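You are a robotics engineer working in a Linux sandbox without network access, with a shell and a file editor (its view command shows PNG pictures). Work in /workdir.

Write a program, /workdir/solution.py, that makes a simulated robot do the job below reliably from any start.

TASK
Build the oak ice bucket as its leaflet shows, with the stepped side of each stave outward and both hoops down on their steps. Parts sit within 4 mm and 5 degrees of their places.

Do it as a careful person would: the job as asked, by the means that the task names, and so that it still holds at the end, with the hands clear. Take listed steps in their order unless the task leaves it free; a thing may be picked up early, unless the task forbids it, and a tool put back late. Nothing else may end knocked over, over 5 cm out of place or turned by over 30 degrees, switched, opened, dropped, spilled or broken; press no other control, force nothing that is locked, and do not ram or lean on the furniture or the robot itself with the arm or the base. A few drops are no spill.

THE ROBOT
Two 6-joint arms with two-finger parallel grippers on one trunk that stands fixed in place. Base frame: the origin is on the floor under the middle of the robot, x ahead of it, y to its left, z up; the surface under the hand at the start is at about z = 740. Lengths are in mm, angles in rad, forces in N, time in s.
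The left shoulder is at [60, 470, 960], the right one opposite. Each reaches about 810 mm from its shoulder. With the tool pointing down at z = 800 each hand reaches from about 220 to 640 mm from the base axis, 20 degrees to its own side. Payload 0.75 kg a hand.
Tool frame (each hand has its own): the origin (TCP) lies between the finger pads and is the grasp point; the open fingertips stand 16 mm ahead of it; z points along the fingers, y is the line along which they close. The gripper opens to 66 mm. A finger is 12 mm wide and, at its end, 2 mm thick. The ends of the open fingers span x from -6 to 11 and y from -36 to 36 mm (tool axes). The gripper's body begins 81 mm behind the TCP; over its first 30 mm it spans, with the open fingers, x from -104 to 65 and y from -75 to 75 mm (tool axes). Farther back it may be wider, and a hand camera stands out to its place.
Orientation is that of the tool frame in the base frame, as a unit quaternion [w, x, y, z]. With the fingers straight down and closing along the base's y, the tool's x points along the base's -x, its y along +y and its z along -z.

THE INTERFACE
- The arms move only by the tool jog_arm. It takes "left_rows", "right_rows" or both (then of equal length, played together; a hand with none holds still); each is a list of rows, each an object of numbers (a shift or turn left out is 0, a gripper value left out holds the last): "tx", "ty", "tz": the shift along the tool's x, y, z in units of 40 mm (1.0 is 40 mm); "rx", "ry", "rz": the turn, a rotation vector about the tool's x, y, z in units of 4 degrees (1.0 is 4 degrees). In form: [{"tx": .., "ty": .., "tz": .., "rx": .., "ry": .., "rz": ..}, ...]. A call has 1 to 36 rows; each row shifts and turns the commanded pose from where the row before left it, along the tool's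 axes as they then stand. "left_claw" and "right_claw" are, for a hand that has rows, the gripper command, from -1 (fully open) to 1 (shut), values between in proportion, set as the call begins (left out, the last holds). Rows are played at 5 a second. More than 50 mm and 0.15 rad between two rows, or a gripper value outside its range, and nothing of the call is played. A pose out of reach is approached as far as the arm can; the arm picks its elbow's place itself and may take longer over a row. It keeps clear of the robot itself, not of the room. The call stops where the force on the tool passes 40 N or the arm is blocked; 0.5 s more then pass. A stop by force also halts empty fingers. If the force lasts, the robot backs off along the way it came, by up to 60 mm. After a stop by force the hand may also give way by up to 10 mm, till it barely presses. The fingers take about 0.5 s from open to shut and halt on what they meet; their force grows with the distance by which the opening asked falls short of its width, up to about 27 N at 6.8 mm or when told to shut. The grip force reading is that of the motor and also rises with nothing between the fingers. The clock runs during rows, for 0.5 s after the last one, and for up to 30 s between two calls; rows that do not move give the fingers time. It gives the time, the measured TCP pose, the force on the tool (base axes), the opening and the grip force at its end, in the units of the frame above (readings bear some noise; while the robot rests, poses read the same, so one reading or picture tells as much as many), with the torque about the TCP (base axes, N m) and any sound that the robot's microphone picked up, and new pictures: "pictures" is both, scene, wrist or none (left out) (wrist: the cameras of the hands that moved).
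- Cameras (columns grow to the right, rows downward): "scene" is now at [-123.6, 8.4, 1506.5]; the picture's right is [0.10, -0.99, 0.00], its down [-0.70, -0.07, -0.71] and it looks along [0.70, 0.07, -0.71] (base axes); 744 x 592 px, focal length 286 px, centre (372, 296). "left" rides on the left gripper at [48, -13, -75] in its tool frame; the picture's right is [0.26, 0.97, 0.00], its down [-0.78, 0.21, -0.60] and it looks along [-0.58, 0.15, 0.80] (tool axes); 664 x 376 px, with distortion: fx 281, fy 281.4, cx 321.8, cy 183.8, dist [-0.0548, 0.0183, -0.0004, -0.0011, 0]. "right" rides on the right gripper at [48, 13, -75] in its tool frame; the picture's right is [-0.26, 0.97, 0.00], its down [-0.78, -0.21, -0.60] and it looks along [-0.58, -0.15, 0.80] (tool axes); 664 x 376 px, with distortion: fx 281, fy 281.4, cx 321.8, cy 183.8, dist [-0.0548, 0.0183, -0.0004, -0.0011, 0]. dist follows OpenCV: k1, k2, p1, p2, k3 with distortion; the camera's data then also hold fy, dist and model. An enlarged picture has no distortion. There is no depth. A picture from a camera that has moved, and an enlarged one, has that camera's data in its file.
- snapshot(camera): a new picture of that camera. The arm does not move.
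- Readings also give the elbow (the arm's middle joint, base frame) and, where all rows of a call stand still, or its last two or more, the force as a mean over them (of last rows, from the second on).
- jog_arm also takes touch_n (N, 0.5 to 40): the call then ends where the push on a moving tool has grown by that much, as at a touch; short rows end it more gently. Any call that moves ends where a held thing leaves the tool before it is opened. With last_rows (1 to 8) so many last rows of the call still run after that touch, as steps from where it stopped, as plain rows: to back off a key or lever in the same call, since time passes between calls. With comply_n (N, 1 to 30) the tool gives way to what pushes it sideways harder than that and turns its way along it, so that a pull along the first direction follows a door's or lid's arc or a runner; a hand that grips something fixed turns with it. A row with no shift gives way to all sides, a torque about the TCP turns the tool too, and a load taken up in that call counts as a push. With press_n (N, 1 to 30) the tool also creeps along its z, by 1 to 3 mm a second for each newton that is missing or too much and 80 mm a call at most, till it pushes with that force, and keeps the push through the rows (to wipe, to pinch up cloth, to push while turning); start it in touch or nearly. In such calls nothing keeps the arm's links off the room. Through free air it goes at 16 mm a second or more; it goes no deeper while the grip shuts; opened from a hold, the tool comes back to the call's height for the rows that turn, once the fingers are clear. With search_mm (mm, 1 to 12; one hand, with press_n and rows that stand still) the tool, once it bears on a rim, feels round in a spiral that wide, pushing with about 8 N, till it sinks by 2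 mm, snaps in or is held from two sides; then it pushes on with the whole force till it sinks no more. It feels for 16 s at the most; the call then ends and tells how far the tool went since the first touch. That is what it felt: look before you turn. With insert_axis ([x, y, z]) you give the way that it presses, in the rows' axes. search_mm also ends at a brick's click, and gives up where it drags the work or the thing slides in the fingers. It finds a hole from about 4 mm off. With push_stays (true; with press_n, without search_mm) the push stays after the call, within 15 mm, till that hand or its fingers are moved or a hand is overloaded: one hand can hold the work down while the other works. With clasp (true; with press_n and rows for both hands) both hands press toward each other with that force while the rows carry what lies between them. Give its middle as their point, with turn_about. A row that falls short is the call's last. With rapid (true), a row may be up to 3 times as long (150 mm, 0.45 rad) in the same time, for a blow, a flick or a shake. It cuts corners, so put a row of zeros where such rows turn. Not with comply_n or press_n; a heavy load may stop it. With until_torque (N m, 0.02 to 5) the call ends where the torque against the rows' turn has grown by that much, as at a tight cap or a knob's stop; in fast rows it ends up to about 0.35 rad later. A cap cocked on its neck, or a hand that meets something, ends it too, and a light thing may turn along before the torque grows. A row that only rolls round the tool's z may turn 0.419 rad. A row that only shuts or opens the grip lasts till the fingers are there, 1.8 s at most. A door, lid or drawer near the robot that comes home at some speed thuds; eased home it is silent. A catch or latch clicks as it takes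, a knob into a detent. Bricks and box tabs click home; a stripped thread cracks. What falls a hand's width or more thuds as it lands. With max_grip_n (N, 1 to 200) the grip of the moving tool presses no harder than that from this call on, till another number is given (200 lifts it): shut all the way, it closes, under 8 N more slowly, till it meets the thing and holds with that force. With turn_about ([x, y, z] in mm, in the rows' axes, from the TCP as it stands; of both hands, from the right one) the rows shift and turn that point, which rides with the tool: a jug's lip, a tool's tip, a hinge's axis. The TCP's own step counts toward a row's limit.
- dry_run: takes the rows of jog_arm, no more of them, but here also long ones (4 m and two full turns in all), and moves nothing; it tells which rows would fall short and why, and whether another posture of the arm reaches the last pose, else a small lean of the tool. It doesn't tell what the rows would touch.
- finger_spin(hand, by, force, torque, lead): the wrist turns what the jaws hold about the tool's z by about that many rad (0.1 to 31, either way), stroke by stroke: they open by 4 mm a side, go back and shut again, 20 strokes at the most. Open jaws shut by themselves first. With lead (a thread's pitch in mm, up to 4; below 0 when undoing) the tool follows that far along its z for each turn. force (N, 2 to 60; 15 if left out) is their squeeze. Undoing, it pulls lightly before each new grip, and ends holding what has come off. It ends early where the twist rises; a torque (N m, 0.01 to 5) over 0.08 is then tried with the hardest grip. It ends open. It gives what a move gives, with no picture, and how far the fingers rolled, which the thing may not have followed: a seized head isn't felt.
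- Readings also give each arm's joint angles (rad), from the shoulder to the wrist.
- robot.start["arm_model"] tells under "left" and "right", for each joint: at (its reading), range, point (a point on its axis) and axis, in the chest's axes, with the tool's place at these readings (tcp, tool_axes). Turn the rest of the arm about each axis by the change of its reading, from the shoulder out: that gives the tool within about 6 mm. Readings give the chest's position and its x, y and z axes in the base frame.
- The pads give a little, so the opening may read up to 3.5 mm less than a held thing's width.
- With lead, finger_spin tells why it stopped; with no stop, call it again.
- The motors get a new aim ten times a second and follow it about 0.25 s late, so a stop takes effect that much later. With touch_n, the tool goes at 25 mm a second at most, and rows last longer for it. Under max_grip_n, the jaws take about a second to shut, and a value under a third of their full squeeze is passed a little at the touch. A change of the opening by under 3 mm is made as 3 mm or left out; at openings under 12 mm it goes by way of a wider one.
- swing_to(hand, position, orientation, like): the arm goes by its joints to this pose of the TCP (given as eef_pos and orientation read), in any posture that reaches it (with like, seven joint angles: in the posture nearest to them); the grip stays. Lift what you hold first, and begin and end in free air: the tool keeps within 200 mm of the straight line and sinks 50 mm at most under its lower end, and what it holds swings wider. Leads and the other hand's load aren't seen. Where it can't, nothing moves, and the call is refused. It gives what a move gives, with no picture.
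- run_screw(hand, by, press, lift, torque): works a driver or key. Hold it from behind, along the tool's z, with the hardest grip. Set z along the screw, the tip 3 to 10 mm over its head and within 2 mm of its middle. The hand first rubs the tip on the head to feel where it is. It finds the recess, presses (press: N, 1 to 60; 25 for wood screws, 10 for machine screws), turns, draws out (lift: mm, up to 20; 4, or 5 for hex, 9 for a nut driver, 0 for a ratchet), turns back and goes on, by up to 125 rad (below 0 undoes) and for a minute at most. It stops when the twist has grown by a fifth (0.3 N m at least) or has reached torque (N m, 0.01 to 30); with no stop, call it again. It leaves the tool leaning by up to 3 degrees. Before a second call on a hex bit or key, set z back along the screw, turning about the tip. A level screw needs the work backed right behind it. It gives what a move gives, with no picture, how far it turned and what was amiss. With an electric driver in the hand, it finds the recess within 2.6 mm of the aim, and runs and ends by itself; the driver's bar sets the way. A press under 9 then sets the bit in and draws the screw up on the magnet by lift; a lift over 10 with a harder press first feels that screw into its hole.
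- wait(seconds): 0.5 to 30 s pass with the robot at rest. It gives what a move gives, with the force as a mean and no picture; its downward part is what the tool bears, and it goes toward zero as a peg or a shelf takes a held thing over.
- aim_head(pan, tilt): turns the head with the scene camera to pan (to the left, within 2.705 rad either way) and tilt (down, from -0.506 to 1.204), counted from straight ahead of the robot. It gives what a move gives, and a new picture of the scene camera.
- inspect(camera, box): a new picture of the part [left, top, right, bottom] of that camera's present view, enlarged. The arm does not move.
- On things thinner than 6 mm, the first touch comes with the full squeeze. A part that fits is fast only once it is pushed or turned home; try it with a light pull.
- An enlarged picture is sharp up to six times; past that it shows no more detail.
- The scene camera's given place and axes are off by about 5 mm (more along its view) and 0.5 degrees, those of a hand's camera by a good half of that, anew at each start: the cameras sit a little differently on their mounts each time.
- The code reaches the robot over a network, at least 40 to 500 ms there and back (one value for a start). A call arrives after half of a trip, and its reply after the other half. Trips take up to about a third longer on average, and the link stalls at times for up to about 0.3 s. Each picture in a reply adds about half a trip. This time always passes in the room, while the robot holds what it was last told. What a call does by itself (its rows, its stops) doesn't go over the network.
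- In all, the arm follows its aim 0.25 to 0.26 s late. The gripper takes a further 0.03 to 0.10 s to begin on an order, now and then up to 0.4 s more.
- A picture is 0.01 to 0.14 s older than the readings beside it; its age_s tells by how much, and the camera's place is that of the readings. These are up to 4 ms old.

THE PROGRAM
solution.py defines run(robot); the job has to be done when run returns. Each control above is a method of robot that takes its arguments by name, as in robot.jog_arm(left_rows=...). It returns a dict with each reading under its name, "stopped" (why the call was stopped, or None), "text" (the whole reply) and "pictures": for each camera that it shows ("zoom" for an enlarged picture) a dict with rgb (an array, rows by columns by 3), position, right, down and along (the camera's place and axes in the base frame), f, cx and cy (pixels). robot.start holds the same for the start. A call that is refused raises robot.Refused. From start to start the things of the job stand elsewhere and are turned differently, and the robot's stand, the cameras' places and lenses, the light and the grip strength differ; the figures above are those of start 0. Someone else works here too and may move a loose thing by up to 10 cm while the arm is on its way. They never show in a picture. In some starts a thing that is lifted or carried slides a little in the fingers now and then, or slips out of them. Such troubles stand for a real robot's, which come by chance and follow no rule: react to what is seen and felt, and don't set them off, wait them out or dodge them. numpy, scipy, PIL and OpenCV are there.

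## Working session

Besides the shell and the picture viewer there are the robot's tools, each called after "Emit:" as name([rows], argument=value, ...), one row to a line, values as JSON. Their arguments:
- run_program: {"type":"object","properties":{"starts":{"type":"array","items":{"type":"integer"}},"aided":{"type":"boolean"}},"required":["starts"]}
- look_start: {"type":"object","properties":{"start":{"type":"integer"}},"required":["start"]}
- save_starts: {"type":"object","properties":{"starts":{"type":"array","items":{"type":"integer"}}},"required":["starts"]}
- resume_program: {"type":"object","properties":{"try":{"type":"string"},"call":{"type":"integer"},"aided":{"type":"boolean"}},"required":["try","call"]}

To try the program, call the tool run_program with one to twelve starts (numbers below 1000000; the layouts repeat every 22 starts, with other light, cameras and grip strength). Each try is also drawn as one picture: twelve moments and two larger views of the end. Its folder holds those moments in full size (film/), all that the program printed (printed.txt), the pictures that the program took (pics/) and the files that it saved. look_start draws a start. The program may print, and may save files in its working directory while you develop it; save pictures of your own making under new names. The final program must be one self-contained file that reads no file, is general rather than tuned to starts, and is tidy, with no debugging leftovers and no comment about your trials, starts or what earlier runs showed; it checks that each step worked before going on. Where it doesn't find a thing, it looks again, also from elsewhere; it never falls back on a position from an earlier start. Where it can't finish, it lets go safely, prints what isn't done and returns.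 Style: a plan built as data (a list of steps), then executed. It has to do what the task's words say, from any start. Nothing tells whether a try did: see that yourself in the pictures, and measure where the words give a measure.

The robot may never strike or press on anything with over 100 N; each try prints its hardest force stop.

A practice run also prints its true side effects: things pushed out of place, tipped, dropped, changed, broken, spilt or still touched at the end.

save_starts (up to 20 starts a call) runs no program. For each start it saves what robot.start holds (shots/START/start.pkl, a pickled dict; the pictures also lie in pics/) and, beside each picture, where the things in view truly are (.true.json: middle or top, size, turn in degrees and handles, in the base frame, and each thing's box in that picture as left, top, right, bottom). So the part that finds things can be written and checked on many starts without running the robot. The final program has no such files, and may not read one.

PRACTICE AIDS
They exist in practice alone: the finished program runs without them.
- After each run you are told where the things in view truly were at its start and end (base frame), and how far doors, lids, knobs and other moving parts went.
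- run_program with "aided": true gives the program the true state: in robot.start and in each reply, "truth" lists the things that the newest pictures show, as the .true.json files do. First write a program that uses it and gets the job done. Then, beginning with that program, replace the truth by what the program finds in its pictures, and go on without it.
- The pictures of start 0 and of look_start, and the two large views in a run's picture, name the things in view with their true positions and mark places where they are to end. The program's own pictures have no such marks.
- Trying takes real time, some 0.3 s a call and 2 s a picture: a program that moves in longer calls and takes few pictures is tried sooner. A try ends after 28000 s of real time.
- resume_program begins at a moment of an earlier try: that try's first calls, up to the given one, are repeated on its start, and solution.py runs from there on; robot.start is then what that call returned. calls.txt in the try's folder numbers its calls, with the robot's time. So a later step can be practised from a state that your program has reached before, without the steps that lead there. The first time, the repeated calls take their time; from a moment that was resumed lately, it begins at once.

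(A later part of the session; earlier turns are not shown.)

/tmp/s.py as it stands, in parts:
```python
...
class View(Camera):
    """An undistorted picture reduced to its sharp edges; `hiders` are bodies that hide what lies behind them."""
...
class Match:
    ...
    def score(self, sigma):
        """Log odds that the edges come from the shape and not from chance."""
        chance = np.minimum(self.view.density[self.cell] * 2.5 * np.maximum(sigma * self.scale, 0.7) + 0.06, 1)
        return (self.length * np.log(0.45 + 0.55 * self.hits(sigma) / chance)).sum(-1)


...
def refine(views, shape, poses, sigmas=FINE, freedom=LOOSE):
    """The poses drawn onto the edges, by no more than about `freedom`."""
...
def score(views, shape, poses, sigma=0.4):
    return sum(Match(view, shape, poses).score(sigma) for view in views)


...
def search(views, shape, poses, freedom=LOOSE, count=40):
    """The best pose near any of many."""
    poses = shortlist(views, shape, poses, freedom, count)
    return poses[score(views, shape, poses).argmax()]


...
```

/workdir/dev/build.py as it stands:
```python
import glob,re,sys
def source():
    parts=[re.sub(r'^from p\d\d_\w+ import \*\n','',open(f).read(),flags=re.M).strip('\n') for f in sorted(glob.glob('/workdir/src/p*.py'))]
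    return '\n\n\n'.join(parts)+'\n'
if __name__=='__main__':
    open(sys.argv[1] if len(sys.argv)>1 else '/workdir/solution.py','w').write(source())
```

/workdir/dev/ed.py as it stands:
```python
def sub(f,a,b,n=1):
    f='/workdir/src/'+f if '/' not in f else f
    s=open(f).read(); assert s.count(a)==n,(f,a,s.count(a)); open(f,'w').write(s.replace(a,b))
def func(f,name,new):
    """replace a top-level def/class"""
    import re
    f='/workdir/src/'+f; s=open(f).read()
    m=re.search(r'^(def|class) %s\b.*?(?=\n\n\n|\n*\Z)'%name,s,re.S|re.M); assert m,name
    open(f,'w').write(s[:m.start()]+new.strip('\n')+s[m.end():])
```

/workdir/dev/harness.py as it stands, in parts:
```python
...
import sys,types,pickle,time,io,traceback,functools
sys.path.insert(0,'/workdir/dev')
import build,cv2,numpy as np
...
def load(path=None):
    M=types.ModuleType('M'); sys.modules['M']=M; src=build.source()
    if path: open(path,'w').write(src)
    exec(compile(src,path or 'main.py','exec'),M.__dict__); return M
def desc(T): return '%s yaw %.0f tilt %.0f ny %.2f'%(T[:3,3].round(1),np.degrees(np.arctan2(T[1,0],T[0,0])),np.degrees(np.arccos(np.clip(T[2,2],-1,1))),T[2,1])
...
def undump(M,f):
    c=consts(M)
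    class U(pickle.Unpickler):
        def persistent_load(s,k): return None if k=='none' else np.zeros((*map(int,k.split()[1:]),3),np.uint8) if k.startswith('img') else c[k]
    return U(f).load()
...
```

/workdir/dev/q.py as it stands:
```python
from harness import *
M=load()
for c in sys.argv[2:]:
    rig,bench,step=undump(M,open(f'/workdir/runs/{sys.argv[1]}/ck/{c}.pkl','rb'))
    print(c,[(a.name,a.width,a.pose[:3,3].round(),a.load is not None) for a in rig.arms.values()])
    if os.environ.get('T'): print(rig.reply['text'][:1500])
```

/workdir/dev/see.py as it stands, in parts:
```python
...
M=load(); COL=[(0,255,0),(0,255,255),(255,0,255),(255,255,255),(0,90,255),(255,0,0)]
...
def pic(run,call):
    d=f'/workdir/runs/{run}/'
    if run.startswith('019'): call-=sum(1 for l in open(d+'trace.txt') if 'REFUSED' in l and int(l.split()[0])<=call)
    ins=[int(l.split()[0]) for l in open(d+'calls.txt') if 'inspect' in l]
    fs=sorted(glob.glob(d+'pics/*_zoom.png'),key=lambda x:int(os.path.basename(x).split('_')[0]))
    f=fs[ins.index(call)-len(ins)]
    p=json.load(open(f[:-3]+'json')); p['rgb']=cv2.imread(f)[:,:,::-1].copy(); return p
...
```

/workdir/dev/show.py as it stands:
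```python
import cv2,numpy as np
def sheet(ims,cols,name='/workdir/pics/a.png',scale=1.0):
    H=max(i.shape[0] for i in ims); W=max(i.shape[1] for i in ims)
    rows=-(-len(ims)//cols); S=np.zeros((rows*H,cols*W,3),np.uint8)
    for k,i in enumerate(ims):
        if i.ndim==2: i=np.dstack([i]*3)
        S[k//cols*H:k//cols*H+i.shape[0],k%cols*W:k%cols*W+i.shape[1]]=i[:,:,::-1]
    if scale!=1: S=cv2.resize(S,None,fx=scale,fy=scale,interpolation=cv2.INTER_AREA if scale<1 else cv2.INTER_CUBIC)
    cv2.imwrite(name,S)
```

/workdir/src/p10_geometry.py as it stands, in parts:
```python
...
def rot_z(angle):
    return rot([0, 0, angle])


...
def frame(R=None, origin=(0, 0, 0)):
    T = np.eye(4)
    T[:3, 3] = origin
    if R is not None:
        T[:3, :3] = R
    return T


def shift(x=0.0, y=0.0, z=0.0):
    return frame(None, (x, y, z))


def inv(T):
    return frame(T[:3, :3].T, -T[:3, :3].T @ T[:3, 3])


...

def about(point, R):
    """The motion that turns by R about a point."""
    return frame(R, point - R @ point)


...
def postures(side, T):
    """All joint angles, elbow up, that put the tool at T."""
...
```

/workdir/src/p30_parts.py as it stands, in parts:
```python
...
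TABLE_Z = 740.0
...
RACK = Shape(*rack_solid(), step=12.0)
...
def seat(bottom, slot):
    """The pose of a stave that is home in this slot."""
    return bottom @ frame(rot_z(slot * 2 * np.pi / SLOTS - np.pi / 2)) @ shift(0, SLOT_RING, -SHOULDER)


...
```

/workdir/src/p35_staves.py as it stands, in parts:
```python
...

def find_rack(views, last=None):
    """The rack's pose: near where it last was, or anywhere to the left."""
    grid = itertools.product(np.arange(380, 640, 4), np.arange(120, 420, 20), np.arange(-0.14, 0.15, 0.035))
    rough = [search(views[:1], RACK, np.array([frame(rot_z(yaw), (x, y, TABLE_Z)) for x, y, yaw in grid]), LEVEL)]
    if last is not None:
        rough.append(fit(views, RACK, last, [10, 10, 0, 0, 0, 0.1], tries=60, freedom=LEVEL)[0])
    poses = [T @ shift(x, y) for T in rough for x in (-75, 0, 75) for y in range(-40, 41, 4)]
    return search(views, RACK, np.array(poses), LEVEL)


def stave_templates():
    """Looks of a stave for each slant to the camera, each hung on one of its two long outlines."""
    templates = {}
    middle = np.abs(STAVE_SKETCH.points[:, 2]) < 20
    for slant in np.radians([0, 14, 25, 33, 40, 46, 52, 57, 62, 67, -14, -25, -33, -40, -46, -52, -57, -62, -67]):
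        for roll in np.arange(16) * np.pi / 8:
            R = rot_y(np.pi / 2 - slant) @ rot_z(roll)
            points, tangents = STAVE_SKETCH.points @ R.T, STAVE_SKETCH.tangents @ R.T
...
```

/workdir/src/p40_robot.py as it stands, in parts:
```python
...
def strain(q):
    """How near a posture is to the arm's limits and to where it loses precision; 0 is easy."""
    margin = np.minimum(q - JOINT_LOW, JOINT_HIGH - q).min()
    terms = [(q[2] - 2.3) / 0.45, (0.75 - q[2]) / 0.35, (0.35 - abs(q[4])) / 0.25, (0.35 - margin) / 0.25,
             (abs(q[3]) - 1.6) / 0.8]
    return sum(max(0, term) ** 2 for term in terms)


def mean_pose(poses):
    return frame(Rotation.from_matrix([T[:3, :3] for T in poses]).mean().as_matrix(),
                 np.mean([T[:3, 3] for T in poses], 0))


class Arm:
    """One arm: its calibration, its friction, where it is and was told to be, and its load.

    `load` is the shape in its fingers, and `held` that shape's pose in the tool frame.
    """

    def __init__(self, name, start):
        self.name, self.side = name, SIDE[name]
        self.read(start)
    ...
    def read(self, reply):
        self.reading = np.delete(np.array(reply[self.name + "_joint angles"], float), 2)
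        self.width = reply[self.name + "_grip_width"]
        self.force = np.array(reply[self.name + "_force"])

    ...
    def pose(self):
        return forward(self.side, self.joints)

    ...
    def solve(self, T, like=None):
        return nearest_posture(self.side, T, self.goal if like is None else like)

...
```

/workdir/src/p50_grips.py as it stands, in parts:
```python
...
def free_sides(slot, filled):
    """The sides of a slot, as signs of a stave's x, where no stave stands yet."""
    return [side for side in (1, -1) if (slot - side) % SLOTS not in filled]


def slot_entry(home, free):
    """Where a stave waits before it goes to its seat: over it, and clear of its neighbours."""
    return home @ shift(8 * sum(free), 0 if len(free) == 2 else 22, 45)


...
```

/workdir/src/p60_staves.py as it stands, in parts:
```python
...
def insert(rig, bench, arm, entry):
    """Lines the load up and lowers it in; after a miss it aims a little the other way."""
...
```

```bash
cd /workdir/dev; cat > /tmp/e2.py <<'EOF'
import sys; sys.path.insert(0,'/workdir/dev')
from ed import *
func('p35_staves.py','find_rack','''
def find_rack(views, last=None):
    """The rack's pose, anywhere to the left or near where it last was; `last` if the views do not show it."""
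    grid = itertools.product(np.arange(380, 640, 4), np.arange(120, 420, 20), np.arange(-0.14, 0.15, 0.035))
    rough = [search(views[:1], RACK, np.array([frame(rot_z(yaw), (x, y, TABLE_Z)) for x, y, yaw in grid]), LEVEL)]
    rough += [] if last is None else [last]
    poses = np.array([T @ shift(x, y) for T in rough for x in (-75, 0, 75) for y in range(-40, 41, 4)])
    poses = np.array(rough + [search([view], RACK, poses, LEVEL, 20) for view in views])
    # Each camera may be slightly off, so each view has a fit of its own.
    fits = np.array([refine([view], RACK, poses, (3,) + FINE, LEVEL) for view in views])
    scores = np.array([score([view], RACK, fitted) for view, fitted in zip(views, fits)])
    best = np.maximum(scores, 0).sum(0).argmax()
    seen = scores[:, best] > 200
    if not seen.any():
        return last
    return mean_pose(fits[seen, best])
''')
s=open('/workdir/src/p40_robot.py').read()
a=s.index('def mean_pose'); b=s.index('class Arm')
mp=s[a:b]
open('/workdir/src/p40_robot.py','w').write(s[:a]+s[b:])
sub('p10_geometry.py','def about(point, R):',mp+'def about(point, R):')
EOF
python /tmp/e2.py; grep -n "mean_pose" ../src/*.py; cat > t_rack.py <<'EOF'
from see import *
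import itertools
for run in sys.argv[1:]:
    F=[f for f in fits(run) if f['who']=='survey']
    last=None; out=[]
    for f in F[:int(os.environ.get('N',7))]:
        V=[M.View(pic(run,c),pose) for c,pose,h in f['views']]
        t=time.process_time()
        if last is None:
            last=M.find_rack(V[:1]); print(run,'first',None if last is None else desc(last)[:28], last is not None and '%.0f'%M.score(V[:1],M.RACK,last[None])[0])
        P=M.find_rack(V,last)
        fs=[M.refine([v],M.RACK,P[None],(3,)+M.FINE,M.LEVEL) for v in V]
        print(' ',f['views'][0][0],'SAME' if P is last else '',desc(P)[:28],[(int(M.score([v],M.RACK,T)[0]),(T[0]-P)[:2,3].round(1).tolist()) for v,T in zip(V,fs)],'cpu %.1f'%(time.process_time()-t))
        last=P
EOF
N=9 python t_rack.py 021_start19; N=4 python t_rack.py 021_start4 021_start12 021_start13
```

```text
../src/p10_geometry.py:93:def mean_pose(poses):
../src/p35_staves.py:23:    return mean_pose(fits[seen, best])
../src/p45_calibration.py:56:        arm.given_mount = mean_pose([inv(forward(arm.side, reading)) @ given
021_start19 first [489.1 370.2 740. ] yaw -1 t 699
  64  [487.1 372.5 740. ] yaw -1 t [(644, [2.0, -0.4]), (1436, [-1.3, 1.3]), (2286, [-0.7, 1.2])] cpu 0.7
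  72  [487.5 371.4 740. ] yaw -1 t [(760, [1.6, -1.3]), (1090, [-0.6, 2.5]), (1077, [-1.0, -1.2])] cpu 0.4
  155  [487.2 372.4 740. ] yaw -1 t [(755, [1.9, -2.3]), (268, [-1.1, 1.0]), (300, [-0.8, 1.3])] cpu 0.4
  224  [487.6 373.3 740. ] yaw -1 t [(764, [1.5, -1.0]), (1335, [-1.0, 1.2]), (1619, [-0.5, -0.1])] cpu 0.4
  276  [486.6 373.  740. ] yaw -1 t [(966, [2.6, -0.7]), (657, [-2.0, 1.8]), (621, [-0.6, -1.1])] cpu 0.3
  324  [486.  373.4 740. ] yaw -1 t [(1259, [3.1, -1.3]), (855, [-1.5, 1.1]), (879, [-1.5, 0.5])] cpu 0.3
  364  [486.5 373.4 740. ] yaw -1 t [(1512, [2.6, -1.1]), (1019, [-1.5, 0.8]), (1033, [-1.1, 0.3])] cpu 0.3
  408  [486.7 372.8 740. ] yaw -1 t [(1752, [2.4, -0.6]), (983, [-2.0, 1.7]), (604, [-0.4, -1.2])] cpu 0.3
  486  [485.9 373.3 740. ] yaw -1 t [(1742, [3.1, -1.1]), (948, [-1.5, 0.8]), (655, [-1.6, 0.6])] cpu 0.3
021_start4 first [462.6 169.9 740. ] yaw -0 t 578
  63  [461.8 173.8 740. ] yaw -0 t [(485, [0.8, -1.4]), (1072, [-0.4, 0.9]), (2175, [-0.4, -1.8])] cpu 0.7
  70  [461.2 174.3 740. ] yaw -0 t [(256, [1.4, 0.4]), (866, [-1.0, 2.4]), (402, [-0.4, 0.3])] cpu 0.3
  116  [461.5 174.1 740. ] yaw -0 t [(500, [1.1, -2.3]), (601, [-1.1, 2.3]), (-6, [-1.3, 0.9])] cpu 0.3
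  135  [461.3 173.7 740. ] yaw -0 t [(472, [1.3, -2.0]), (466, [-0.8, 2.5]), (409, [-0.5, -0.5])] cpu 0.4
021_start12 first [465.6 264.3 740. ] yaw -1 t 205
  66  [464.8 266.  740. ] yaw -1 t [(206, [0.8, -1.5]), (638, [-0.2, 0.8]), (1821, [-0.6, 0.8])] cpu 0.7
  73  [464.9 265.3 740. ] yaw -1 t [(292, [0.6, -0.9]), (1088, [-0.3, 1.4]), (1068, [-0.3, -0.5])] cpu 0.4
  81  [464.8 266.1 740. ] yaw -1 t [(277, [0.8, -1.7]), (1029, [-0.5, 0.4]), (809, [-0.3, 1.8])] cpu 0.4
  123  [464.6 266.  740. ] yaw -1 t [(509, [1.0, -1.6]), (357, [-0.6, 0.8]), (601, [-0.4, 0.9])] cpu 0.3
021_start13 first [467.2 282.5 740. ] yaw -1 t 942
  66  [466.5 283.6 740. ] yaw -1 t [(943, [0.7, -1.1]), (1052, [-0.4, 1.8]), (2157, [-0.3, -0.7])] cpu 0.6
  73  [466.6 283.1 740. ] yaw -1 t [(891, [0.6, -0.7]), (985, [-0.5, 2.2]), (1265, [-0.1, -1.6])] cpu 0.3
  81  [466.4 283.8 740. ] yaw -1 t [(900, [0.9, -1.4]), (1059, [-0.4, 1.5]), (1106, [-0.5, -0.1])] cpu 0.3
  123  [466.5 283.4 740. ] yaw -1 t [(1097, [0.7, -0.9]), (488, [-0.4, 1.4]), (597, [-0.3, -0.5])] cpu 0.4
```

```bash
cd /workdir/dev; cat > /tmp/e3.py <<'EOF'
import sys; sys.path.insert(0,'/workdir/dev')
from ed import *
sub('p35_staves.py','''    seen = scores[:, best] > 200
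    if not seen.any():
        return last
    return mean_pose(fits[seen, best])''','''    seen = scores[:, best] > (-np.inf if last is None else 200)
    return mean_pose(fits[seen, best][-2:]) if seen.any() else last''')
EOF
python /tmp/e3.py; awk '$1>=440 && $1<=830' ../runs/021_start4/trace.txt | grep  "take_stave\|held\|hand_over\|PRINT\|seat_st\|put_down\|regrip" | grep -v ckpt | cut -c1-170 | head -60; grep "seat_stave" ../runs/021_start4/trace.txt | grep -v ckpt | awk '{printf "%s %s; ", $5,$6}'
```

```text
 446   867 > take_stave [387.  197.1 814.3] yaw 91 tilt 1 ny 0.01 Grip(0.0 left w12/40 z[  0   0 -10])
 457   891   held left w10.9 G [4.4 1.4 1. ] z [ -0.1   0.2 -10. ] y [-0.2 10.   0.2]
 457   891 > hand_over left ([  2.    2.5 -47. ] yaw 180 tilt 0 ny -0.00, [ -2.    2.5 -47. ] yaw 0 tilt 0 ny 0.00, [ -2.9   2.5 -46.7] yaw 180 tilt 34 ny 0.00 ..6)
 472   926   held right w13.9 G [ -7.5   2.4 -44.7] z [ 5.6 -0.   8.3] y [ 0. 10.  0.]
 472   926 > hand_over right ([ 7.5  1.  -0.7] yaw 0 tilt 100 ny -0.00, [ 8.2  1.  -4.6] yaw 180 tilt 100 ny 0.00, [-7.5  1.  -0.7] yaw 180 tilt 100 ny 0.00 ..5)
 487   954   held left w7.8 G [-0.  -0.3 53.8] z [ -0.1  -0.  -10. ] y [  0.1 -10.    0. ]
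 487   954 > hand_over left ([  2.    2.5 -47. ] yaw 180 tilt 0 ny -0.00, [ -2.    2.5 -47. ] yaw 0 tilt 0 ny 0.00, [ -2.9   2.5 -46.7] yaw 180 tilt 34 ny 0.00 ..6)
 502   985   held right w13.9 G [ -6.4   2.4 -45.8] z [5.6 0.  8.3] y [-0. 10. -0.]
 502   985 > hand_over right ([ 7.5  1.  -0.7] yaw 0 tilt 100 ny -0.00, [ 8.2  1.  -4.6] yaw 180 tilt 100 ny 0.00, [-7.5  1.  -0.7] yaw 180 tilt 100 ny 0.00 ..5)
 517  1013   held left w7.8 G [-1.5 -0.3 52.8] z [ -0.1  -0.  -10. ] y [ -0. -10.   0.]
 517  1013 > hand_over left ([  2.    2.5 -47. ] yaw 180 tilt 0 ny -0.00, [ -2.    2.5 -47. ] yaw 0 tilt 0 ny 0.00, [ -2.9   2.5 -46.7] yaw 180 tilt 34 ny 0.00 ..6)
 532  1042   held right w13.9 G [ -5.5   2.5 -44.6] z [ 5.6 -0.1  8.3] y [ 0.  10.   0.1]
 532  1042 > hand_over right ([ 7.5  1.  -0.7] yaw 0 tilt 100 ny -0.00, [ 8.2  1.  -4.6] yaw 180 tilt 100 ny 0.00, [-7.5  1.  -0.7] yaw 180 tilt 100 ny 0.00 ..5)
 547  1071   held left w7.8 G [-1.6 -0.3 53. ] z [ -0.1  -0.  -10. ] y [ -0. -10.   0.]
 547  1071 PRINT stave 6: the stave could not be brought into a fit grip 
 554  1082   held left w7.8 G [-2.4 -0.8 50.8] z [  0.   0. -10.] y [  0.1 -10.   -0. ]
 554  1082 > hand_over left ([  2.    2.5 -47. ] yaw 180 tilt 0 ny -0.00, [ -2.    2.5 -47. ] yaw 0 tilt 0 ny 0.00, [ -2.9   2.5 -46.7] yaw 180 tilt 34 ny 0.00 ..6)
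 569  1116   held right w13.9 G [ -7.    2.3 -45.4] z [5.6 0.  8.3] y [-0.1 10.   0. ]
 569  1116 > hand_over right ([ 7.5  1.  -0.7] yaw 0 tilt 100 ny -0.00, [ 8.2  1.  -4.6] yaw 180 tilt 100 ny 0.00, [-7.5  1.  -0.7] yaw 180 tilt 100 ny 0.00 ..5)
 585  1147   held left w7.8 G [-6.2 -0.4 52.6] z [ -0.  -0. -10.] y [  0.1 -10.    0. ]
 585  1147 > hand_over left ([  2.    2.5 -47. ] yaw 180 tilt 0 ny -0.00, [ -2.    2.5 -47. ] yaw 0 tilt 0 ny 0.00, [ -2.9   2.5 -46.7] yaw 180 tilt 34 ny 0.00 ..6)
 600  1176   held right w13.9 G [ -6.5   2.4 -45.6] z [ 5.6 -0.1  8.3] y [-0.  10.   0.2]
 600  1176 > hand_over right ([ 7.5  1.  -0.7] yaw 0 tilt 100 ny -0.00, [ 8.2  1.  -4.6] yaw 180 tilt 100 ny 0.00, [-7.5  1.  -0.7] yaw 180 tilt 100 ny 0.00 ..5)
 615  1206   held left w7.8 G [-2.  -0.5 52.6] z [ -0.1   0.1 -10. ] y [  0.  -10.   -0.1]
 615  1206 > hand_over left ([  2.    2.5 -47. ] yaw 180 tilt 0 ny -0.00, [ -2.    2.5 -47. ] yaw 0 tilt 0 ny 0.00, [ -2.9   2.5 -46.7] yaw 180 tilt 34 ny 0.00 ..6)
 630  1234   held right w13.9 G [ -6.7   2.5 -46. ] z [ 5.6 -0.1  8.3] y [ 0.  10.   0.1]
 630  1234 > hand_over right ([ 7.5  1.  -0.7] yaw 0 tilt 100 ny -0.00, [ 8.2  1.  -4.6] yaw 180 tilt 100 ny 0.00, [-7.5  1.  -0.7] yaw 180 tilt 100 ny 0.00 ..5)
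 645  1263   held left w7.8 G [-1.7 -0.4 52.6] z [ -0.  -0. -10.] y [ -0. -10.   0.]
 645  1263 PRINT stave 6: the stave could not be brought into a fit grip 
 652  1273   held left w7.8 G [-2.  -0.6 50.8] z [ -0.  -0. -10.] y [  0.1 -10.    0. ]
 652  1273 > hand_over left ([  2.    2.5 -47. ] yaw 180 tilt 0 ny -0.00, [ -2.    2.5 -47. ] yaw 0 tilt 0 ny 0.00, [ -2.9   2.5 -46.7] yaw 180 tilt 34 ny 0.00 ..6)
 667  1307   held right w13.9 G [ -6.9   2.4 -44.7] z [5.7 0.  8.2] y [-0. 10.  0.]
 667  1307 > hand_over right ([ 7.5  1.  -0.7] yaw 0 tilt 100 ny -0.00, [ 8.2  1.  -4.6] yaw 180 tilt 100 ny 0.00, [-7.5  1.  -0.7] yaw 180 tilt 100 ny 0.00 ..5)
 682  1336   held left w7.8 G [-1.4 -0.5 51.6] z [ -0.   0. -10.] y [  0. -10.  -0.]
 682  1336 > hand_over left ([  2.    2.5 -47. ] yaw 180 tilt 0 ny -0.00, [ -2.    2.5 -47. ] yaw 0 tilt 0 ny 0.00, [ -2.9   2.5 -46.7] yaw 180 tilt 34 ny 0.00 ..6)
 697  1366   held right w13.9 G [ -7.9   2.5 -45.5] z [ 5.6 -0.   8.3] y [ 0.  10.   0.1]
 697  1366 > hand_over right ([ 7.5  1.  -0.7] yaw 0 tilt 100 ny -0.00, [ 8.2  1.  -4.6] yaw 180 tilt 100 ny 0.00, [-7.5  1.  -0.7] yaw 180 tilt 100 ny 0.00 ..5)
 712  1395   held left w7.8 G [-1.1 -0.2 52.9] z [ -0.  -0. -10.] y [ -0.1 -10.    0. ]
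 712  1395 > hand_over left ([  2.    2.5 -47. ] yaw 180 tilt 0 ny -0.00, [ -2.    2.5 -47. ] yaw 0 tilt 0 ny 0.00, [ -2.9   2.5 -46.7] yaw 180 tilt 34 ny 0.00 ..6)
 727  1422   held right w13.9 G [ -8.    2.6 -45.3] z [ 5.6 -0.1  8.3] y [ 0.  10.   0.1]
 727  1422 > hand_over right ([ 7.5  1.  -0.7] yaw 0 tilt 100 ny -0.00, [ 8.2  1.  -4.6] yaw 180 tilt 100 ny 0.00, [-7.5  1.  -0.7] yaw 180 tilt 100 ny 0.00 ..5)
 742  1450   held left w7.8 G [-1.4 -0.4 53.4] z [ -0.  -0. -10.] y [  0. -10.   0.]
 742  1450 PRINT stave 6: the stave could not be brought into a fit grip 
 747  1460 > put_down left
 760  1490 > take_stave [322.8  30.1 793. ] yaw -135 tilt 44 ny 0.00 Grip(0.0 left w35/51 z[-5 -5 -7])
 763  1503 PRINT stave 6: a stave is not where it was seen 
 773  1518 > take_stave [572.1 203.5 760.4] yaw 96 tilt 107 ny 0.96 Grip(0.3 left w35/51 z[  2   0 -10])
 784  1544   held left w32.0 G [0.1 3.2 7.7] z [ 0.  -8.6  5. ] y [-10.   -0.1  -0. ]
 784  1544 > hand_over left ([ 2.  -0.5 52. ] yaw 180 tilt 180 ny 0.00)
 800  1585   held right w7.5 G [11.8 -0.8 53.3] z [  0.  -0. -10.] y [ 0.5 10.  -0. ]
 800  1585 > hand_over right ([  2.    2.5 -47. ] yaw 180 tilt 0 ny -0.00, [ -2.    2.5 -47. ] yaw 0 tilt 0 ny 0.00, [ -2.9   2.5 -46.7] yaw 180 tilt 34 ny 0.00 ..6)
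 815  1615   held left w13.9 G [  6.    2.4 -44.8] z [-5.6 -0.3  8.3] y [ -0.  -10.   -0.4]
 815  1615 > hand_over left ([ 2.  -0.5 52. ] yaw 180 tilt 180 ny 0.00)
 830  1643   held right w7.8 G [ 2.5 -0.4 53. ] z [  0.1  -0.1 -10. ] y [ 0.  10.  -0.1]
 830  1643 < regrip (right, 0) cpu5.5
 830  1643 > seat_stave right 0
left 8; left 9; left 10; right 7; left 11; right 0; right 6; right 5; right 4; right 3; right 2; left 1; 
```

```bash
cd /workdir/dev; awk '$1>=520 && $1<=660' ../runs/021_start13/trace.txt | grep -v "ckpt\|bottom \|find_bucket\|choose_stave\|survey\|reach right\|reach left\|inhand" | cut -c1-170 | head -50; python q.py 021_start13 562 573 2>&1 | cut -c1-200; ls ../runs/021_start13/ck | sort -n | awk '$1+0>540 && $1+0<600' | tr '\n' ' '
```

```text
 520   942 < lower_in 15.78 cpu0.0
 522   942     at 2 0.73 tip [ -0.1   0.2 -13.4] rot [0.5 0.5 0.1]  b0.59[-0.   0.1 -0.4  0.2] b0.70[-0.   0.1  0.5  0.2]
 527   949     stands 0.67 [-0.1  0.1  0.3  0.1  0.1  0.2]  b0.55[ 0.2  0.  -0.6  0.2] b0.66[ 0.4  0.2 -0.2  0.2]
 527   949 < stands_in 0.29 cpu0.8
 530   955 ===== stave 8 cpu 127
 535   961 > take_stave [379.6 238.5 769. ] yaw 130 tilt 90 ny 1.00 Grip(0.6 left w35/51 z[  0   0 -10])
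 538   970     close 0.76 328 [-0.2 -0.5  0.4  1.2  1.2  0. ]
 543   980     shut left 33.6
 547   984   held left w33.6 G [-0.1 10.6  0.9] z [  0.  -10.   -0.1] y [10.   0.   0.1]
 547   984 > hand_over left ([-2.  -0.5 52. ] yaw 0 tilt 180 ny 0.00)
 552  1000     taker 0.68 [-0.1  0.8 -0.5 -0.1  0.1 -0.3]
 557  1009     shut right 7.8
 563  1023   held right w7.8 G [ 0.4 -0.6 51.7] z [  0.2   0.  -10. ] y [ -0.1 -10.   -0. ]
 563  1023 < regrip (right, 6) cpu2.2
 563  1023 > seat_stave right 6
 567  1031     at 2 0.71 tip [13.3 19.7 41.7] rot [-1.1 -1.7  0.8]  b0.70[-0.2  0.2 -0.3  0.1] b0.74[ 0.2  0.1 -0.1  0.2]
 567  1031 PRINT stave 8: the place is out of the arm's reach 
 567  1031 > recover 1
 574  1041   held right w7.8 G [ 0.  -0.5 50.8] z [  0.2  -0.  -10. ] y [ -0.1 -10.    0. ]
 574  1041 < regrip (right, 6) cpu0.1
 574  1041 > seat_stave right 6
 578  1050     at 2 0.71 tip [14.  22.9 40.6] rot [-0.6 -1.9  0.3]  b0.71[-0.1  0.4 -0.3  0.2] b0.74[ 0.2  0.1 -0.1  0.1]
 578  1050 PRINT stave 8: the place is out of the arm's reach 
 578  1050 > recover 2
 585  1061   held right w7.8 G [ 0.4 -0.6 51.5] z [  0.2  -0.  -10. ] y [ -0.1 -10.    0. ]
 585  1061 < regrip (right, 6) cpu0.1
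 585  1061 > seat_stave right 6
 589  1070     at 2 0.69 tip [14.3 22.7 41.4] rot [-0.7 -1.9  0.5]  b0.71[-0.2  0.1 -0.1  0.1] b0.74[ 0.2  0.1 -0.2  0.1]
 589  1070 PRINT stave 8: the place is out of the arm's reach 
 589  1070 > recover 3
 594  1080 > put_down right
 606  1109 > take_stave [340.6 110.4 801.7] yaw 47 tilt 22 ny -0.01 Grip(0.0 left w12/40 z[  0   0 -10])
 612  1129     close 0.17 -59 [ -0.4  -6.9  -2.3 -13.4   1.1  10.3]
 612  1129 PRINT stave 8: a stave is not where it was seen 
 612  1129 > recover 0
 622  1144 > take_stave [273.6 258.2 749.7] yaw 85 tilt 93 ny -1.00 Grip(0.3 left w35/51 z[  0   1 -10])
 625  1158     close 0.65 260 [-0.1 -0.3 -1.7  0.8  0.5  0.2]
 629  1166     shut left 33.6
 633  1171   held left w33.6 G [-0.3 -8.6  2.1] z [ 0.2 10.   0.6] y [-10.    0.2   0. ]
 633  1171 > hand_over left ([-2.  -0.5 52. ] yaw 0 tilt 180 ny 0.00)
 638  1184     taker 0.75 [ 0.2  0.5 -0.   0.2  0.1  0. ]
 642  1192     shut right 7.8
 648  1203   held right w7.8 G [-2.1 -0.7 52.1] z [  0.1   0.  -10. ] y [  0. -10.  -0.]
 648  1203 < regrip (right, 6) cpu2.0
 648  1203 > seat_stave right 6
 652  1209     at 2 0.71 tip [ 9.9 21.6 39.7] rot [-0.4 -1.   0.4]  b0.66[-0.4  0.3  0.   0.1] b0.75[0.1 0.1 0.  0.2]
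 656  1214     at 2 0.62 tip [1.6 0.9 4.2] rot [-0.2  0.7 -0.5]  b0.66[-0.6  0.2 -0.1  0.2] b0.74[-0.3  0.1  0.6  0.2]
 660  1218     at 2 0.58 tip [2.3 0.3 9.4] rot [0.  0.4 0.3]  b0.67[-0.3  0.2 -0.2  0.3] b0.74[-0.2  0.1  0.5  0.2]
Traceback (most recent call last):
  File "/workdir/dev/q.py", line 4, in <module>
    rig,bench,step=undump(M,open(f'/workdir/runs/{sys.argv[1]}/ck/{c}.pkl','rb'))
                            ~~~~^^^^^^^^^^^^^^^^^^^^^^^^^^^^^^^^^^^^^^^^^^^^^^^^
FileNotFoundError: [Errno 2] No such file or directory: '/workdir/runs/021_start13/ck/562.pkl'
547.pkl 563.pkl 567.pkl 574.pkl 578.pkl 585.pkl 589.pkl 
```

```bash
cd /workdir/dev; sed -n '/^def postures/,/^def gravity/p' ../src/p10_geometry.py; cat > /tmp/t.py <<'EOF'
import sys; sys.path.insert(0,'/workdir/dev')
from harness import *
M=load(); np.set_printoptions(precision=2)
rig,bench,step=undump(M,open('/workdir/runs/021_start13/ck/567.pkl','rb'))
arm=rig.right; home=M.seat(bench.bottom,6); G=M.inv(arm.held)
print('joints',arm.joints,'offset',arm.offset)
for name,T in (('entry',M.slot_entry(home,M.free_sides(6,bench.filled))@G),('home',home@G),('+17',M.shift(z=17)@home@G),('+34',M.shift(z=34)@home@G)):
    print(name,[ (q.round(2).tolist(),round(M.strain(q),2)) for q in M.postures(arm.side,T)], arm.solve(T,arm.joints))
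EOF
python /tmp/t.py
```

```text
def postures(side, T):
    """All joint angles, elbow up, that put the tool at T."""
    d = T[:3, 3] - HAND * T[:3, 2] - shoulder(side)
    reach = norm(d)
    if not 120 < reach < UPPER_ARM + FOREARM - 0.2:
        return []
    waist = heading(d)
    lift = (np.pi / 2 - np.arctan2(d[2], np.hypot(d[0], d[1])) - ELBOW_BEND
            - np.arccos((UPPER_ARM ** 2 + reach ** 2 - FOREARM ** 2) / (2 * UPPER_ARM * reach)))
    elbow = np.arccos((reach ** 2 - UPPER_ARM ** 2 - FOREARM ** 2) / (2 * UPPER_ARM * FOREARM)) + ELBOW_BEND
    M = (rot_z(waist) @ rot_y(lift + elbow - np.pi / 2)).T @ (T[:3, [2, 1, 0]] * [1, 1, -1])
    found = [np.array([-side * waist, lift, elbow,
                       -side * np.arctan2(flip * M[1, 0], -flip * M[2, 0]),
                       flip * np.arccos(min(1.0, max(-1.0, M[0, 0]))),
                       -side * np.arctan2(flip * M[0, 1], flip * M[0, 2])]) for flip in (1, -1)]
    return [q for q in found if (q > JOINT_LOW).all() and (q < JOINT_HIGH).all()]


def nearest_posture(side, T, like):
    return min(postures(side, T), key=lambda q: np.abs(q - like).sum(), default=None)


def gravity_torque(side, q):
joints [1.07 0.93 0.54 0.   1.63 2.69] offset [-0.01  0.   -0.    0.02  0.    0.07]
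entry [([1.07, 0.97, 0.5, 0.0, 1.67, 2.71], np.float64(0.69))] [1.07 0.97 0.5  0.   1.67 2.71]
home [([1.03, 0.98, 0.62, 0.0, 1.53, 2.67], np.float64(0.34))] [1.03 0.98 0.62 0.   1.53 2.67]
+17 [([1.03, 0.98, 0.57, 0.0, 1.58, 2.67], np.float64(0.48))] [1.03 0.98 0.57 0.   1.58 2.67]
+34 [([1.03, 0.99, 0.49, 0.0, 1.65, 2.67], np.float64(0.78))] [1.03 0.99 0.49 0.   1.65 2.67]
```

```bash
cd /workdir/dev; awk '$1>=745 && $1<=925' ../runs/021_start14/trace.txt | grep -v "ckpt\|bottom \|find_bucket\|choose_stave\|reach right\|reach left" | cut -c1-190 | head -70; sed -n '/^def put_down/,/^def lane/p' ../src/p65_bottom.py
```

```text
 746  1416     stands 0.53 [ 0.2 -0.3  0.1  0.1  0.1  0.4]  b0.44[-1.  -0.  -0.4  0.3] b0.68[ 0.1  0.1 -0.1  0.1]
 746  1416 < stands_in 0.07 cpu0.8
 749  1422 ===== stave 11 cpu 201
 754  1429 survey rack [516.7 220.6 740. ] yaw -0  523(633,105,752) 126(822,149,794) 158(918,55,755) 121(842,-14,796)
 754  1429 > take_stave [632.6 105.4 751.7] yaw -29 tilt 92 ny -0.92 Grip(9.0 left w6/34 z[ 6 -2 -8])
 757  1441     close 0.69 400 [ 0.4 -0.7  0.7 -1.9 -2.6 -0.5]
 761  1449     shut left 5.9
 765  1454 PRINT stave 11: the cameras do not show what the left hand should hold 
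 765  1454 > recover 1
 772  1465   inhand  0.13/4[-0.7 -1.8  3.8 23.5 -8.2  5.6] 0.83/390[-0.4 -1.8  3.7 23.5 -8.2  5.6]
 772  1465   held left w5.9 G [-15.1   0.9 -55.7] z [10.  -0.1  0.5] y [ 0.1 10.   0. ]
 772  1465 > hand_over left ([-0.5 -0.5 52.2] yaw 180 tilt 163 ny 0.00)
 777  1477     taker 0.79 [ 0.9 -0.2  1.1 -0.   0.3 -0.2]
 781  1485     shut right 7.8
 784  1494 REFUSED swing_to it found no way there; nothing moved
 786  1494   inhand  0.58/58[ 0.7  0.9 -0.1  0.1 -0.2 -0.1] 0.81/323[ 0.6  1.  -0.5  0.1 -0.2 -0.1]
 786  1494   held right w7.8 G [-0.7 -0.7 53.5] z [ 2.9  0.  -9.6] y [ 0. 10.  0.]
 786  1494 < regrip (right, 4) cpu1.7
 786  1494 > seat_stave right 4
 787  1504 STOP jog_arm stopped in row 34 (right hand): the force on the tool passed its limit at 40 N (the readings are from after the stop) (hand on the other arm); the commanded pos
 787  1504 PRINT stave 11: the right arm was stopped on its way: stopped in row 34 (right hand): the force on the tool passed its limit at 40 N (the readings are from after the stop) (hand o
 787  1504 > recover 2
 790  1509 REFUSED swing_to it found no way there; nothing moved
 795  1514   inhand  0.74/187[  4.4  -0.2  -1.6  -0.1 -12.9   0.7] 0.78/435[  4.2  -0.1  -0.6  -0.  -12.9   0.7]
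 795  1514   held right w7.8 G [ 6.  -0.9 52.6] z [  0.7   0.1 -10. ] y [ 0.1 10.   0.1]
 795  1514 > hand_over right ([  2.    2.5 -47. ] yaw 180 tilt 0 ny -0.00, [ -2.    2.5 -47. ] yaw 0 tilt 0 ny 0.00, [ -2.9   2.5 -46.7] yaw 180 tilt 34 ny 0.00 ..6)
 795  1514 PRINT stave 11: the right arm finds no free way 
 795  1514 > recover 3
 800  1522 > put_down right
 813  1551 survey rack [516.7 220.6 740. ] yaw -0  598(544,4,744) 411(553,217,753) 146(815,16,797)
 813  1551 > take_stave [544.3   3.9 744.2] yaw -2 tilt 90 ny 1.00 Grip(3.6 left w36/52 z[ 0 -5 -9])
 819  1572     close 0.77 224 [ 0.3 -0.5  0.8 -0.   0.5  0.2]
 823  1580     shut left 35.1
 827  1585 PRINT stave 11: the cameras do not show what the left hand should hold 
 827  1585 > recover 4
 835  1598   inhand  0.77/145[-0.8 -0.3  0.   0.8 -0.9 -0. ] 0.84/374[-0.2  0.5 -0.1  0.8 -1.  -0.1]
 835  1598   held left w35.1 G [ -0.5  10.3 -48.5] z [ 0.2 -8.8  4.8] y [-10.   -0.1   0.2]
 835  1598 > hand_over left ([-0.5 -0.5 52.2] yaw 180 tilt 163 ny 0.00)
 840  1612     taker 0.85 [ 1.6 -1.1 -0.   5.5  3.8 -3.7]
 843  1612   inhand  0.70/132[-0.5 -0.2 -0.8  5.8  3.9 -3.9] 0.46/48[ 0.9  0.1 -1.9  5.6  3.8 -4.2] 0.85/281[ 1.3 -1.1  0.   5.7  4.  -4. ]
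 843  1612   held left w34.3 G [ -0.7   9.8 -48.3] z [ 1.3 -8.5  5.1] y [-9.9 -1.5  0.1]
 844  1612     taker 0.86 [ 1.3 -1.   1.2 -0.1  0.   0.1]
 848  1623     shut right 7.8
 854  1632   inhand  0.79/186[ 0.1 -0.1  0.3 -0.1  0.1  0. ] 0.73/151[-1.1  1.  -0.8 -0.1 -0.1  0.1]
 854  1632   held right w7.8 G [-1.3 -0.7 52.8] z [ 2.9  0.  -9.6] y [ 0. 10.  0.]
 854  1632 < regrip (right, 4) cpu3.4
 854  1632 > seat_stave right 4
 858  1640     at 2 0.70 tip [-9.5 24.4 41.9] rot [ 0.7 -0.3  0. ]  b0.65[1.2 0.2 0.5 0.1] b0.71[ 0.4  0.  -0.5 -0. ]
 862  1644     at 2 0.73 tip [ 0.4  3.7 13. ] rot [ 0.1 -1.3  0.4]  b0.64[ 1.2 -0.3  0.3  0.1] b0.73[ 0.4  0.  -0.5 -0. ]
 866  1648     at 2 0.60 tip [ 0.1 -0.4  3.2] rot [-0.1 -0.7  0.1]  b0.64[0.7 0.3 0.5 0.1] b0.71[ 0.3  0.1 -0.3 -0. ]
 870  1651     at 2 0.61 tip [0.  0.9 3.2] rot [-0.  -0.7  0. ]  b0.63[0.8 0.4 0.6 0.1] b0.71[ 0.3  0.  -0.4 -0. ]
 874  1655     at 2 0.63 tip [-1.1 -1.1  0.7] rot [-0.5 -0.5  0.1]  b0.64[0.8 0.5 0.6 0.1] b0.71[ 0.1  0.   0.1 -0.1]
 878  1659     at 2 0.67 tip [1.  1.6 6. ] rot [ 0.2 -0.9  0.1]  b0.65[0.8 0.1 0.5 0.1] b0.72[ 0.3  0.  -0.4 -0. ]
 882  1663     at 2 0.60 tip [ 0.5 -0.7  3.9] rot [-0.3 -0.9 -0.2]  b0.65[0.9 0.1 0.6 0.1] b0.72[ 0.   0.1  0.1 -0. ]
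 882  1663 < line_up 0.41 cpu5.9
 884  1670 < lower_in 15.55 cpu0.0
 886  1670     at 2 0.65 tip [  0.1  -0.2 -14.7] rot [ 0.2 -0.  -0.2]  b0.65[0.9 0.3 0.6 0.1] b0.71[ 0.4 -0.  -0.6 -0.1]
 891  1677     stands 0.61 [-0.6 -0.2  0.3  0.   0.  -0.3]  b0.64[ 1.  -0.3 -0.2  0.1] b0.68[ 0.1  0.  -0.1 -0. ]
 891  1677 < stands_in 0.32 cpu0.8
 894  1684 ===== stave 12 cpu 235
 899  1689 survey rack [516.7 220.8 740. ] yaw -0  920(553,217,753)
 899  1689 > take_stave [553.2 217.3 752.9] yaw -180 tilt 90 ny 1.00 Grip(11.9 left w8/10 z[  2   0 -10]) pull [ -0.4 134.    0. ]
 902  1702     close 0.62 112 [-1.1  0.4  2.2  0.3  1.9 -0.2]
 905  1707 > rake [552.1 217.7 755.1] yaw 180 tilt 89 ny 1.00 Grip(11.9 left w8/10 z[  2   0 -10]) pull [ -0.4 134.    0. ]
 922  1734 survey rack [516.8 221.3 740. ] yaw -0  872(557,337,753)
 922  1734 > take_stave [557.2 337.  752.5] yaw 179 tilt 97 ny 0.99 Grip(0.2 left w35/51 z[  0   0 -10])
 925  1742     close 0.76 347 [-0.1  0.  -0.1  0.2  0.2 -0. ]
def put_down(rig, bench, arm, spared=()):
    """Lays what the hand holds on a free part of the table or of the rack, away from the spared points."""
    cloud = np.float32(np.r_[bench.cloud(), np.reshape(spared, (-1, 3))])
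    body, options = Body(arm.hulls()), []
    spots = itertools.product(np.arange(bench.front, 600, 35), np.arange(bench.bottom[1, 3], bench.rack[1, 3] + 90, 35))
    for (x, y), yaw, tilt in itertools.product(spots, np.arange(8) * np.pi / 4, (0, 0.4, -0.4, 0.75)):
        T = frame(rot_z(yaw) @ rot_y(tilt) @ DOWN, (x, y, 0))
        on_rack = np.abs(apply(inv(bench.rack), (x, y, 0))[:2]).max() < 60
        T[2, 3] = TABLE_Z + 24 * on_rack + 2 - body.height(T)
        S = T @ arm.held
        options.append((effort(arm, [T, shift(z=60) @ T]) + (S[2, 3] - TABLE_Z - 24 * on_rack) / 6 + on_rack, T))
    options = sorted(options, key=lambda option: option[0])[:400]
    cost, T = min(((cost + max(0, 25 - body.gap(shift(z=3) @ T, cloud[cloud[:, 2] > body.height(T) - 1])) / 2, T)
                   for cost, T in options), key=lambda option: option[0])
    rig.travel(arm, arm.solve(shift(z=60) @ T, arm.easiest(T)), cloud)
    rig.approach(arm, T, UP, (20, 0))
    if arm.load is STAVE:
        bench.staves.append((arm.pose @ arm.held, 300))
    bench.rounds.update({part.name: arm.pose @ arm.held for part in ROUNDS if part.shape is arm.load})
    let_go(rig, arm, arm.width + 16, -arm.pose[:3, 2] * STAND_OFF)


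def lane(bench):
```

```bash
cd /workdir/dev; cat > /tmp/t.py <<'EOF'
import sys; sys.path.insert(0,'/workdir/dev')
from harness import *
import glob
M=load(); np.set_printoptions(precision=2)
run=sys.argv[1]; a,b=int(sys.argv[2]),int(sys.argv[3])
for c in sorted(int(os.path.basename(f)[:-4]) for f in glob.glob(f'/workdir/runs/{run}/ck/*.pkl')):
    if a<=c<=b:
        rig,bench,step=undump(M,open(f'/workdir/runs/{run}/ck/{c}.pkl','rb'))
        for arm in rig.arms.values(): print(c,arm.name,'joints',arm.joints,'goal',arm.goal,'tcp',arm.pose[:3,3].round(),'cmd',arm.command[:3,3].round(), 'load' if arm.load else '')
EOF
cp /tmp/t.py arms.py; python arms.py 021_start14 770 800; sed -n 778,792p ../runs/021_start14/calls.txt; grep -h "TEXT" ../runs/021_start12/trace.txt | cut -c1-300; python arms.py 021_start12 655 680
```

```text
772 left joints [0.68 0.5  1.15 0.72 1.13 0.15] goal [0.68 0.55 1.15 0.71 1.13 0.16] tcp [ 430.   21. 1026.] cmd [ 428.   24. 1036.] load
772 right joints [ 0.51 -0.24  1.89 -0.    1.48  0.51] goal [ 0.51 -0.24  1.89  0.    1.49  0.51] tcp [ 311. -331. 1040.] cmd [ 313. -334. 1045.] 
786 left joints [0.67 0.53 1.16 0.71 1.13 0.16] goal [0.68 0.55 1.15 0.71 1.13 0.16] tcp [ 432.   22. 1005.] cmd [ 429.   23. 1018.] 
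786 right joints [0.7  0.87 0.7  0.81 1.14 1.43] goal [0.71 0.88 0.69 0.81 1.15 1.43] tcp [471.  51. 978.] cmd [456.  59. 982.] load
787 left joints [0.59 0.55 1.15 0.68 1.14 0.11] goal [0.68 0.55 1.15 0.71 1.13 0.16] tcp [467.  57. 993.] cmd [ 429.   23. 1018.] 
787 right joints [ 0.91  0.85  0.58 -0.21  1.42  0.76] goal [ 0.91  0.85  0.58 -0.21  1.42  0.76] tcp [474.  -7. 971.] cmd [468.  -8. 970.] load
795 left joints [0.68 0.52 1.14 0.72 1.12 0.17] goal [0.68 0.55 1.15 0.71 1.13 0.16] tcp [ 433.   17. 1022.] cmd [ 430.   21. 1018.] 
795 right joints [ 0.5  -0.27  1.91  0.01  1.48  0.5 ] goal [ 0.51 -0.24  1.89  0.    1.49  0.51] tcp [ 306. -332. 1044.] cmd [ 307. -335. 1049.] load
778 1479.6 s jog_arm
779 1481.4 s jog_arm
780 1483.2 s jog_arm
781 1485.4 s jog_arm
782 1487.4 s jog_arm
783 1489.8 s jog_arm
784 1493.5 s jog_arm
785 1494.2 s inspect
786 1494.8 s inspect
787 1503.7 s jog_arm
788 1506.1 s jog_arm
789 1507.5 s jog_arm
790 1509.2 s jog_arm
791 1513.4 s jog_arm
792 1514.5 s swing_to
 671  1109 TEXT left hand out of reach, approached as far as the arm can: row 13 (row 13: the arm can't take that pose from this posture; short by 19.0 mm and 0.105 rad)
657 left joints [ 0.72  0.34  1.92 -0.68  0.62  2.47] goal [ 0.72  0.36  1.91 -0.68  0.62  2.47] tcp [451. 221. 858.] cmd [452. 224. 873.] load
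657 right joints [ 0.51 -0.25  1.9   0.01  1.49  0.5 ] goal [ 0.51 -0.24  1.89  0.    1.49  0.51] tcp [ 307. -331. 1044.] cmd [ 306. -327. 1048.] 
668 left joints [ 1.3   0.65  1.38  1.23 -1.15  2.1 ] goal [ 1.3   0.67  1.38  1.23 -1.15  2.1 ] tcp [ 388.  -59. 1046.] cmd [ 382.  -64. 1070.] 
668 right joints [ 0.9   0.6   0.68 -0.27  1.66  2.71] goal [ 0.9   0.61  0.66 -0.28  1.67  2.7 ] tcp [ 442.  -78. 1069.] cmd [ 439.  -77. 1089.] load
675 left joints [-0.23  0.33  1.51  0.67  1.61 -0.62] goal [-0.22  0.35  1.5   0.69  1.61 -0.61] tcp [473. 437. 995.] cmd [ 465.  438. 1007.] 
675 right joints [ 0.51 -0.27  1.9   0.01  1.48  0.5 ] goal [ 0.51 -0.24  1.89  0.    1.49  0.51] tcp [ 308. -330. 1047.] cmd [ 308. -326. 1048.] load
```

```bash
cd /workdir/dev; awk '$1>=810 && $1<=880' ../runs/021_start16/trace.txt | grep -v "ckpt\|bottom \|find_bucket\|choose_stave" | cut -c1-170 | head -30; S=0.8 C=3 python see.py 021_start16 837 838 844 845 851 852 
```

```text
 810  1247 < lower_in 13.08 cpu0.0
 812  1247     at 2 0.60 tip [ -0.8  -0.2 -15.4] rot [0.9 0.2 0.3]  b0.61[ 0.6 -0.6  0.  -0.1] b0.60[ 0.5  0.  -0.4  0. ]
 817  1253     stands 0.56 [-0.1 -0.   0.1 -0.1 -0.   0.1]  b0.54[ 0.8 -0.2 -0.6 -0. ] b0.58[ 0.4 -0.  -0.4  0. ]
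 817  1253 < stands_in 0.13 cpu0.9
 820  1258 ===== stave 11 cpu 205
 825  1263 survey rack [510.1 172.8 740. ] yaw 0 t 1095(634,39,745) 995(548,219,753) 163(866,-31,784)
 825  1263 > take_stave [633.6  39.1 745.2] yaw 103 tilt 90 ny 1.00 Grip(10.1 right w36/52 z[ 6  4 -7])
 830  1278     close 0.79 323 [-1.6 -0.5 -0.2  0.7  0.5 -0. ]
 833  1283     reach right [-0.9 -0.4 -1.1 -0.  -0.2  0.2]
 833  1283     reach right [-0.9 -0.4  0.7 -0.  -0.2  0.2]
 834  1285     shut right 34.0
 838  1289 PRINT stave 11: the cameras do not show what the right hand should hold 
 838  1289 > recover 1
 845  1299 PRINT stave 11: the cameras do not show what the right hand should hold 
 845  1299 > recover 2
 852  1305 PRINT stave 11: the cameras do not show what the right hand should hold 
 852  1305 > recover 3
 857  1311 > put_down right
 868  1330 survey rack [509.9 173.3 740. ] yaw 0 t 899(548,219,753) 502(608,-21,745)
 868  1330 > take_stave [608.2 -21.3 745.5] yaw 135 tilt 90 ny 1.00 Grip(2.4 right w36/52 z[ 3  3 -9])
 873  1339     close 0.83 401 [-1.2 -0.4 -0.2  0.5  0.6  0. ]
 876  1344     reach right [ 2.  -1.2 -1.6  0.1  0.1  0. ]
 877  1346     reach right [-1.8 -1.7  1.8  0.1 -0.3 -0. ]
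 878  1348     shut right 35.1
```

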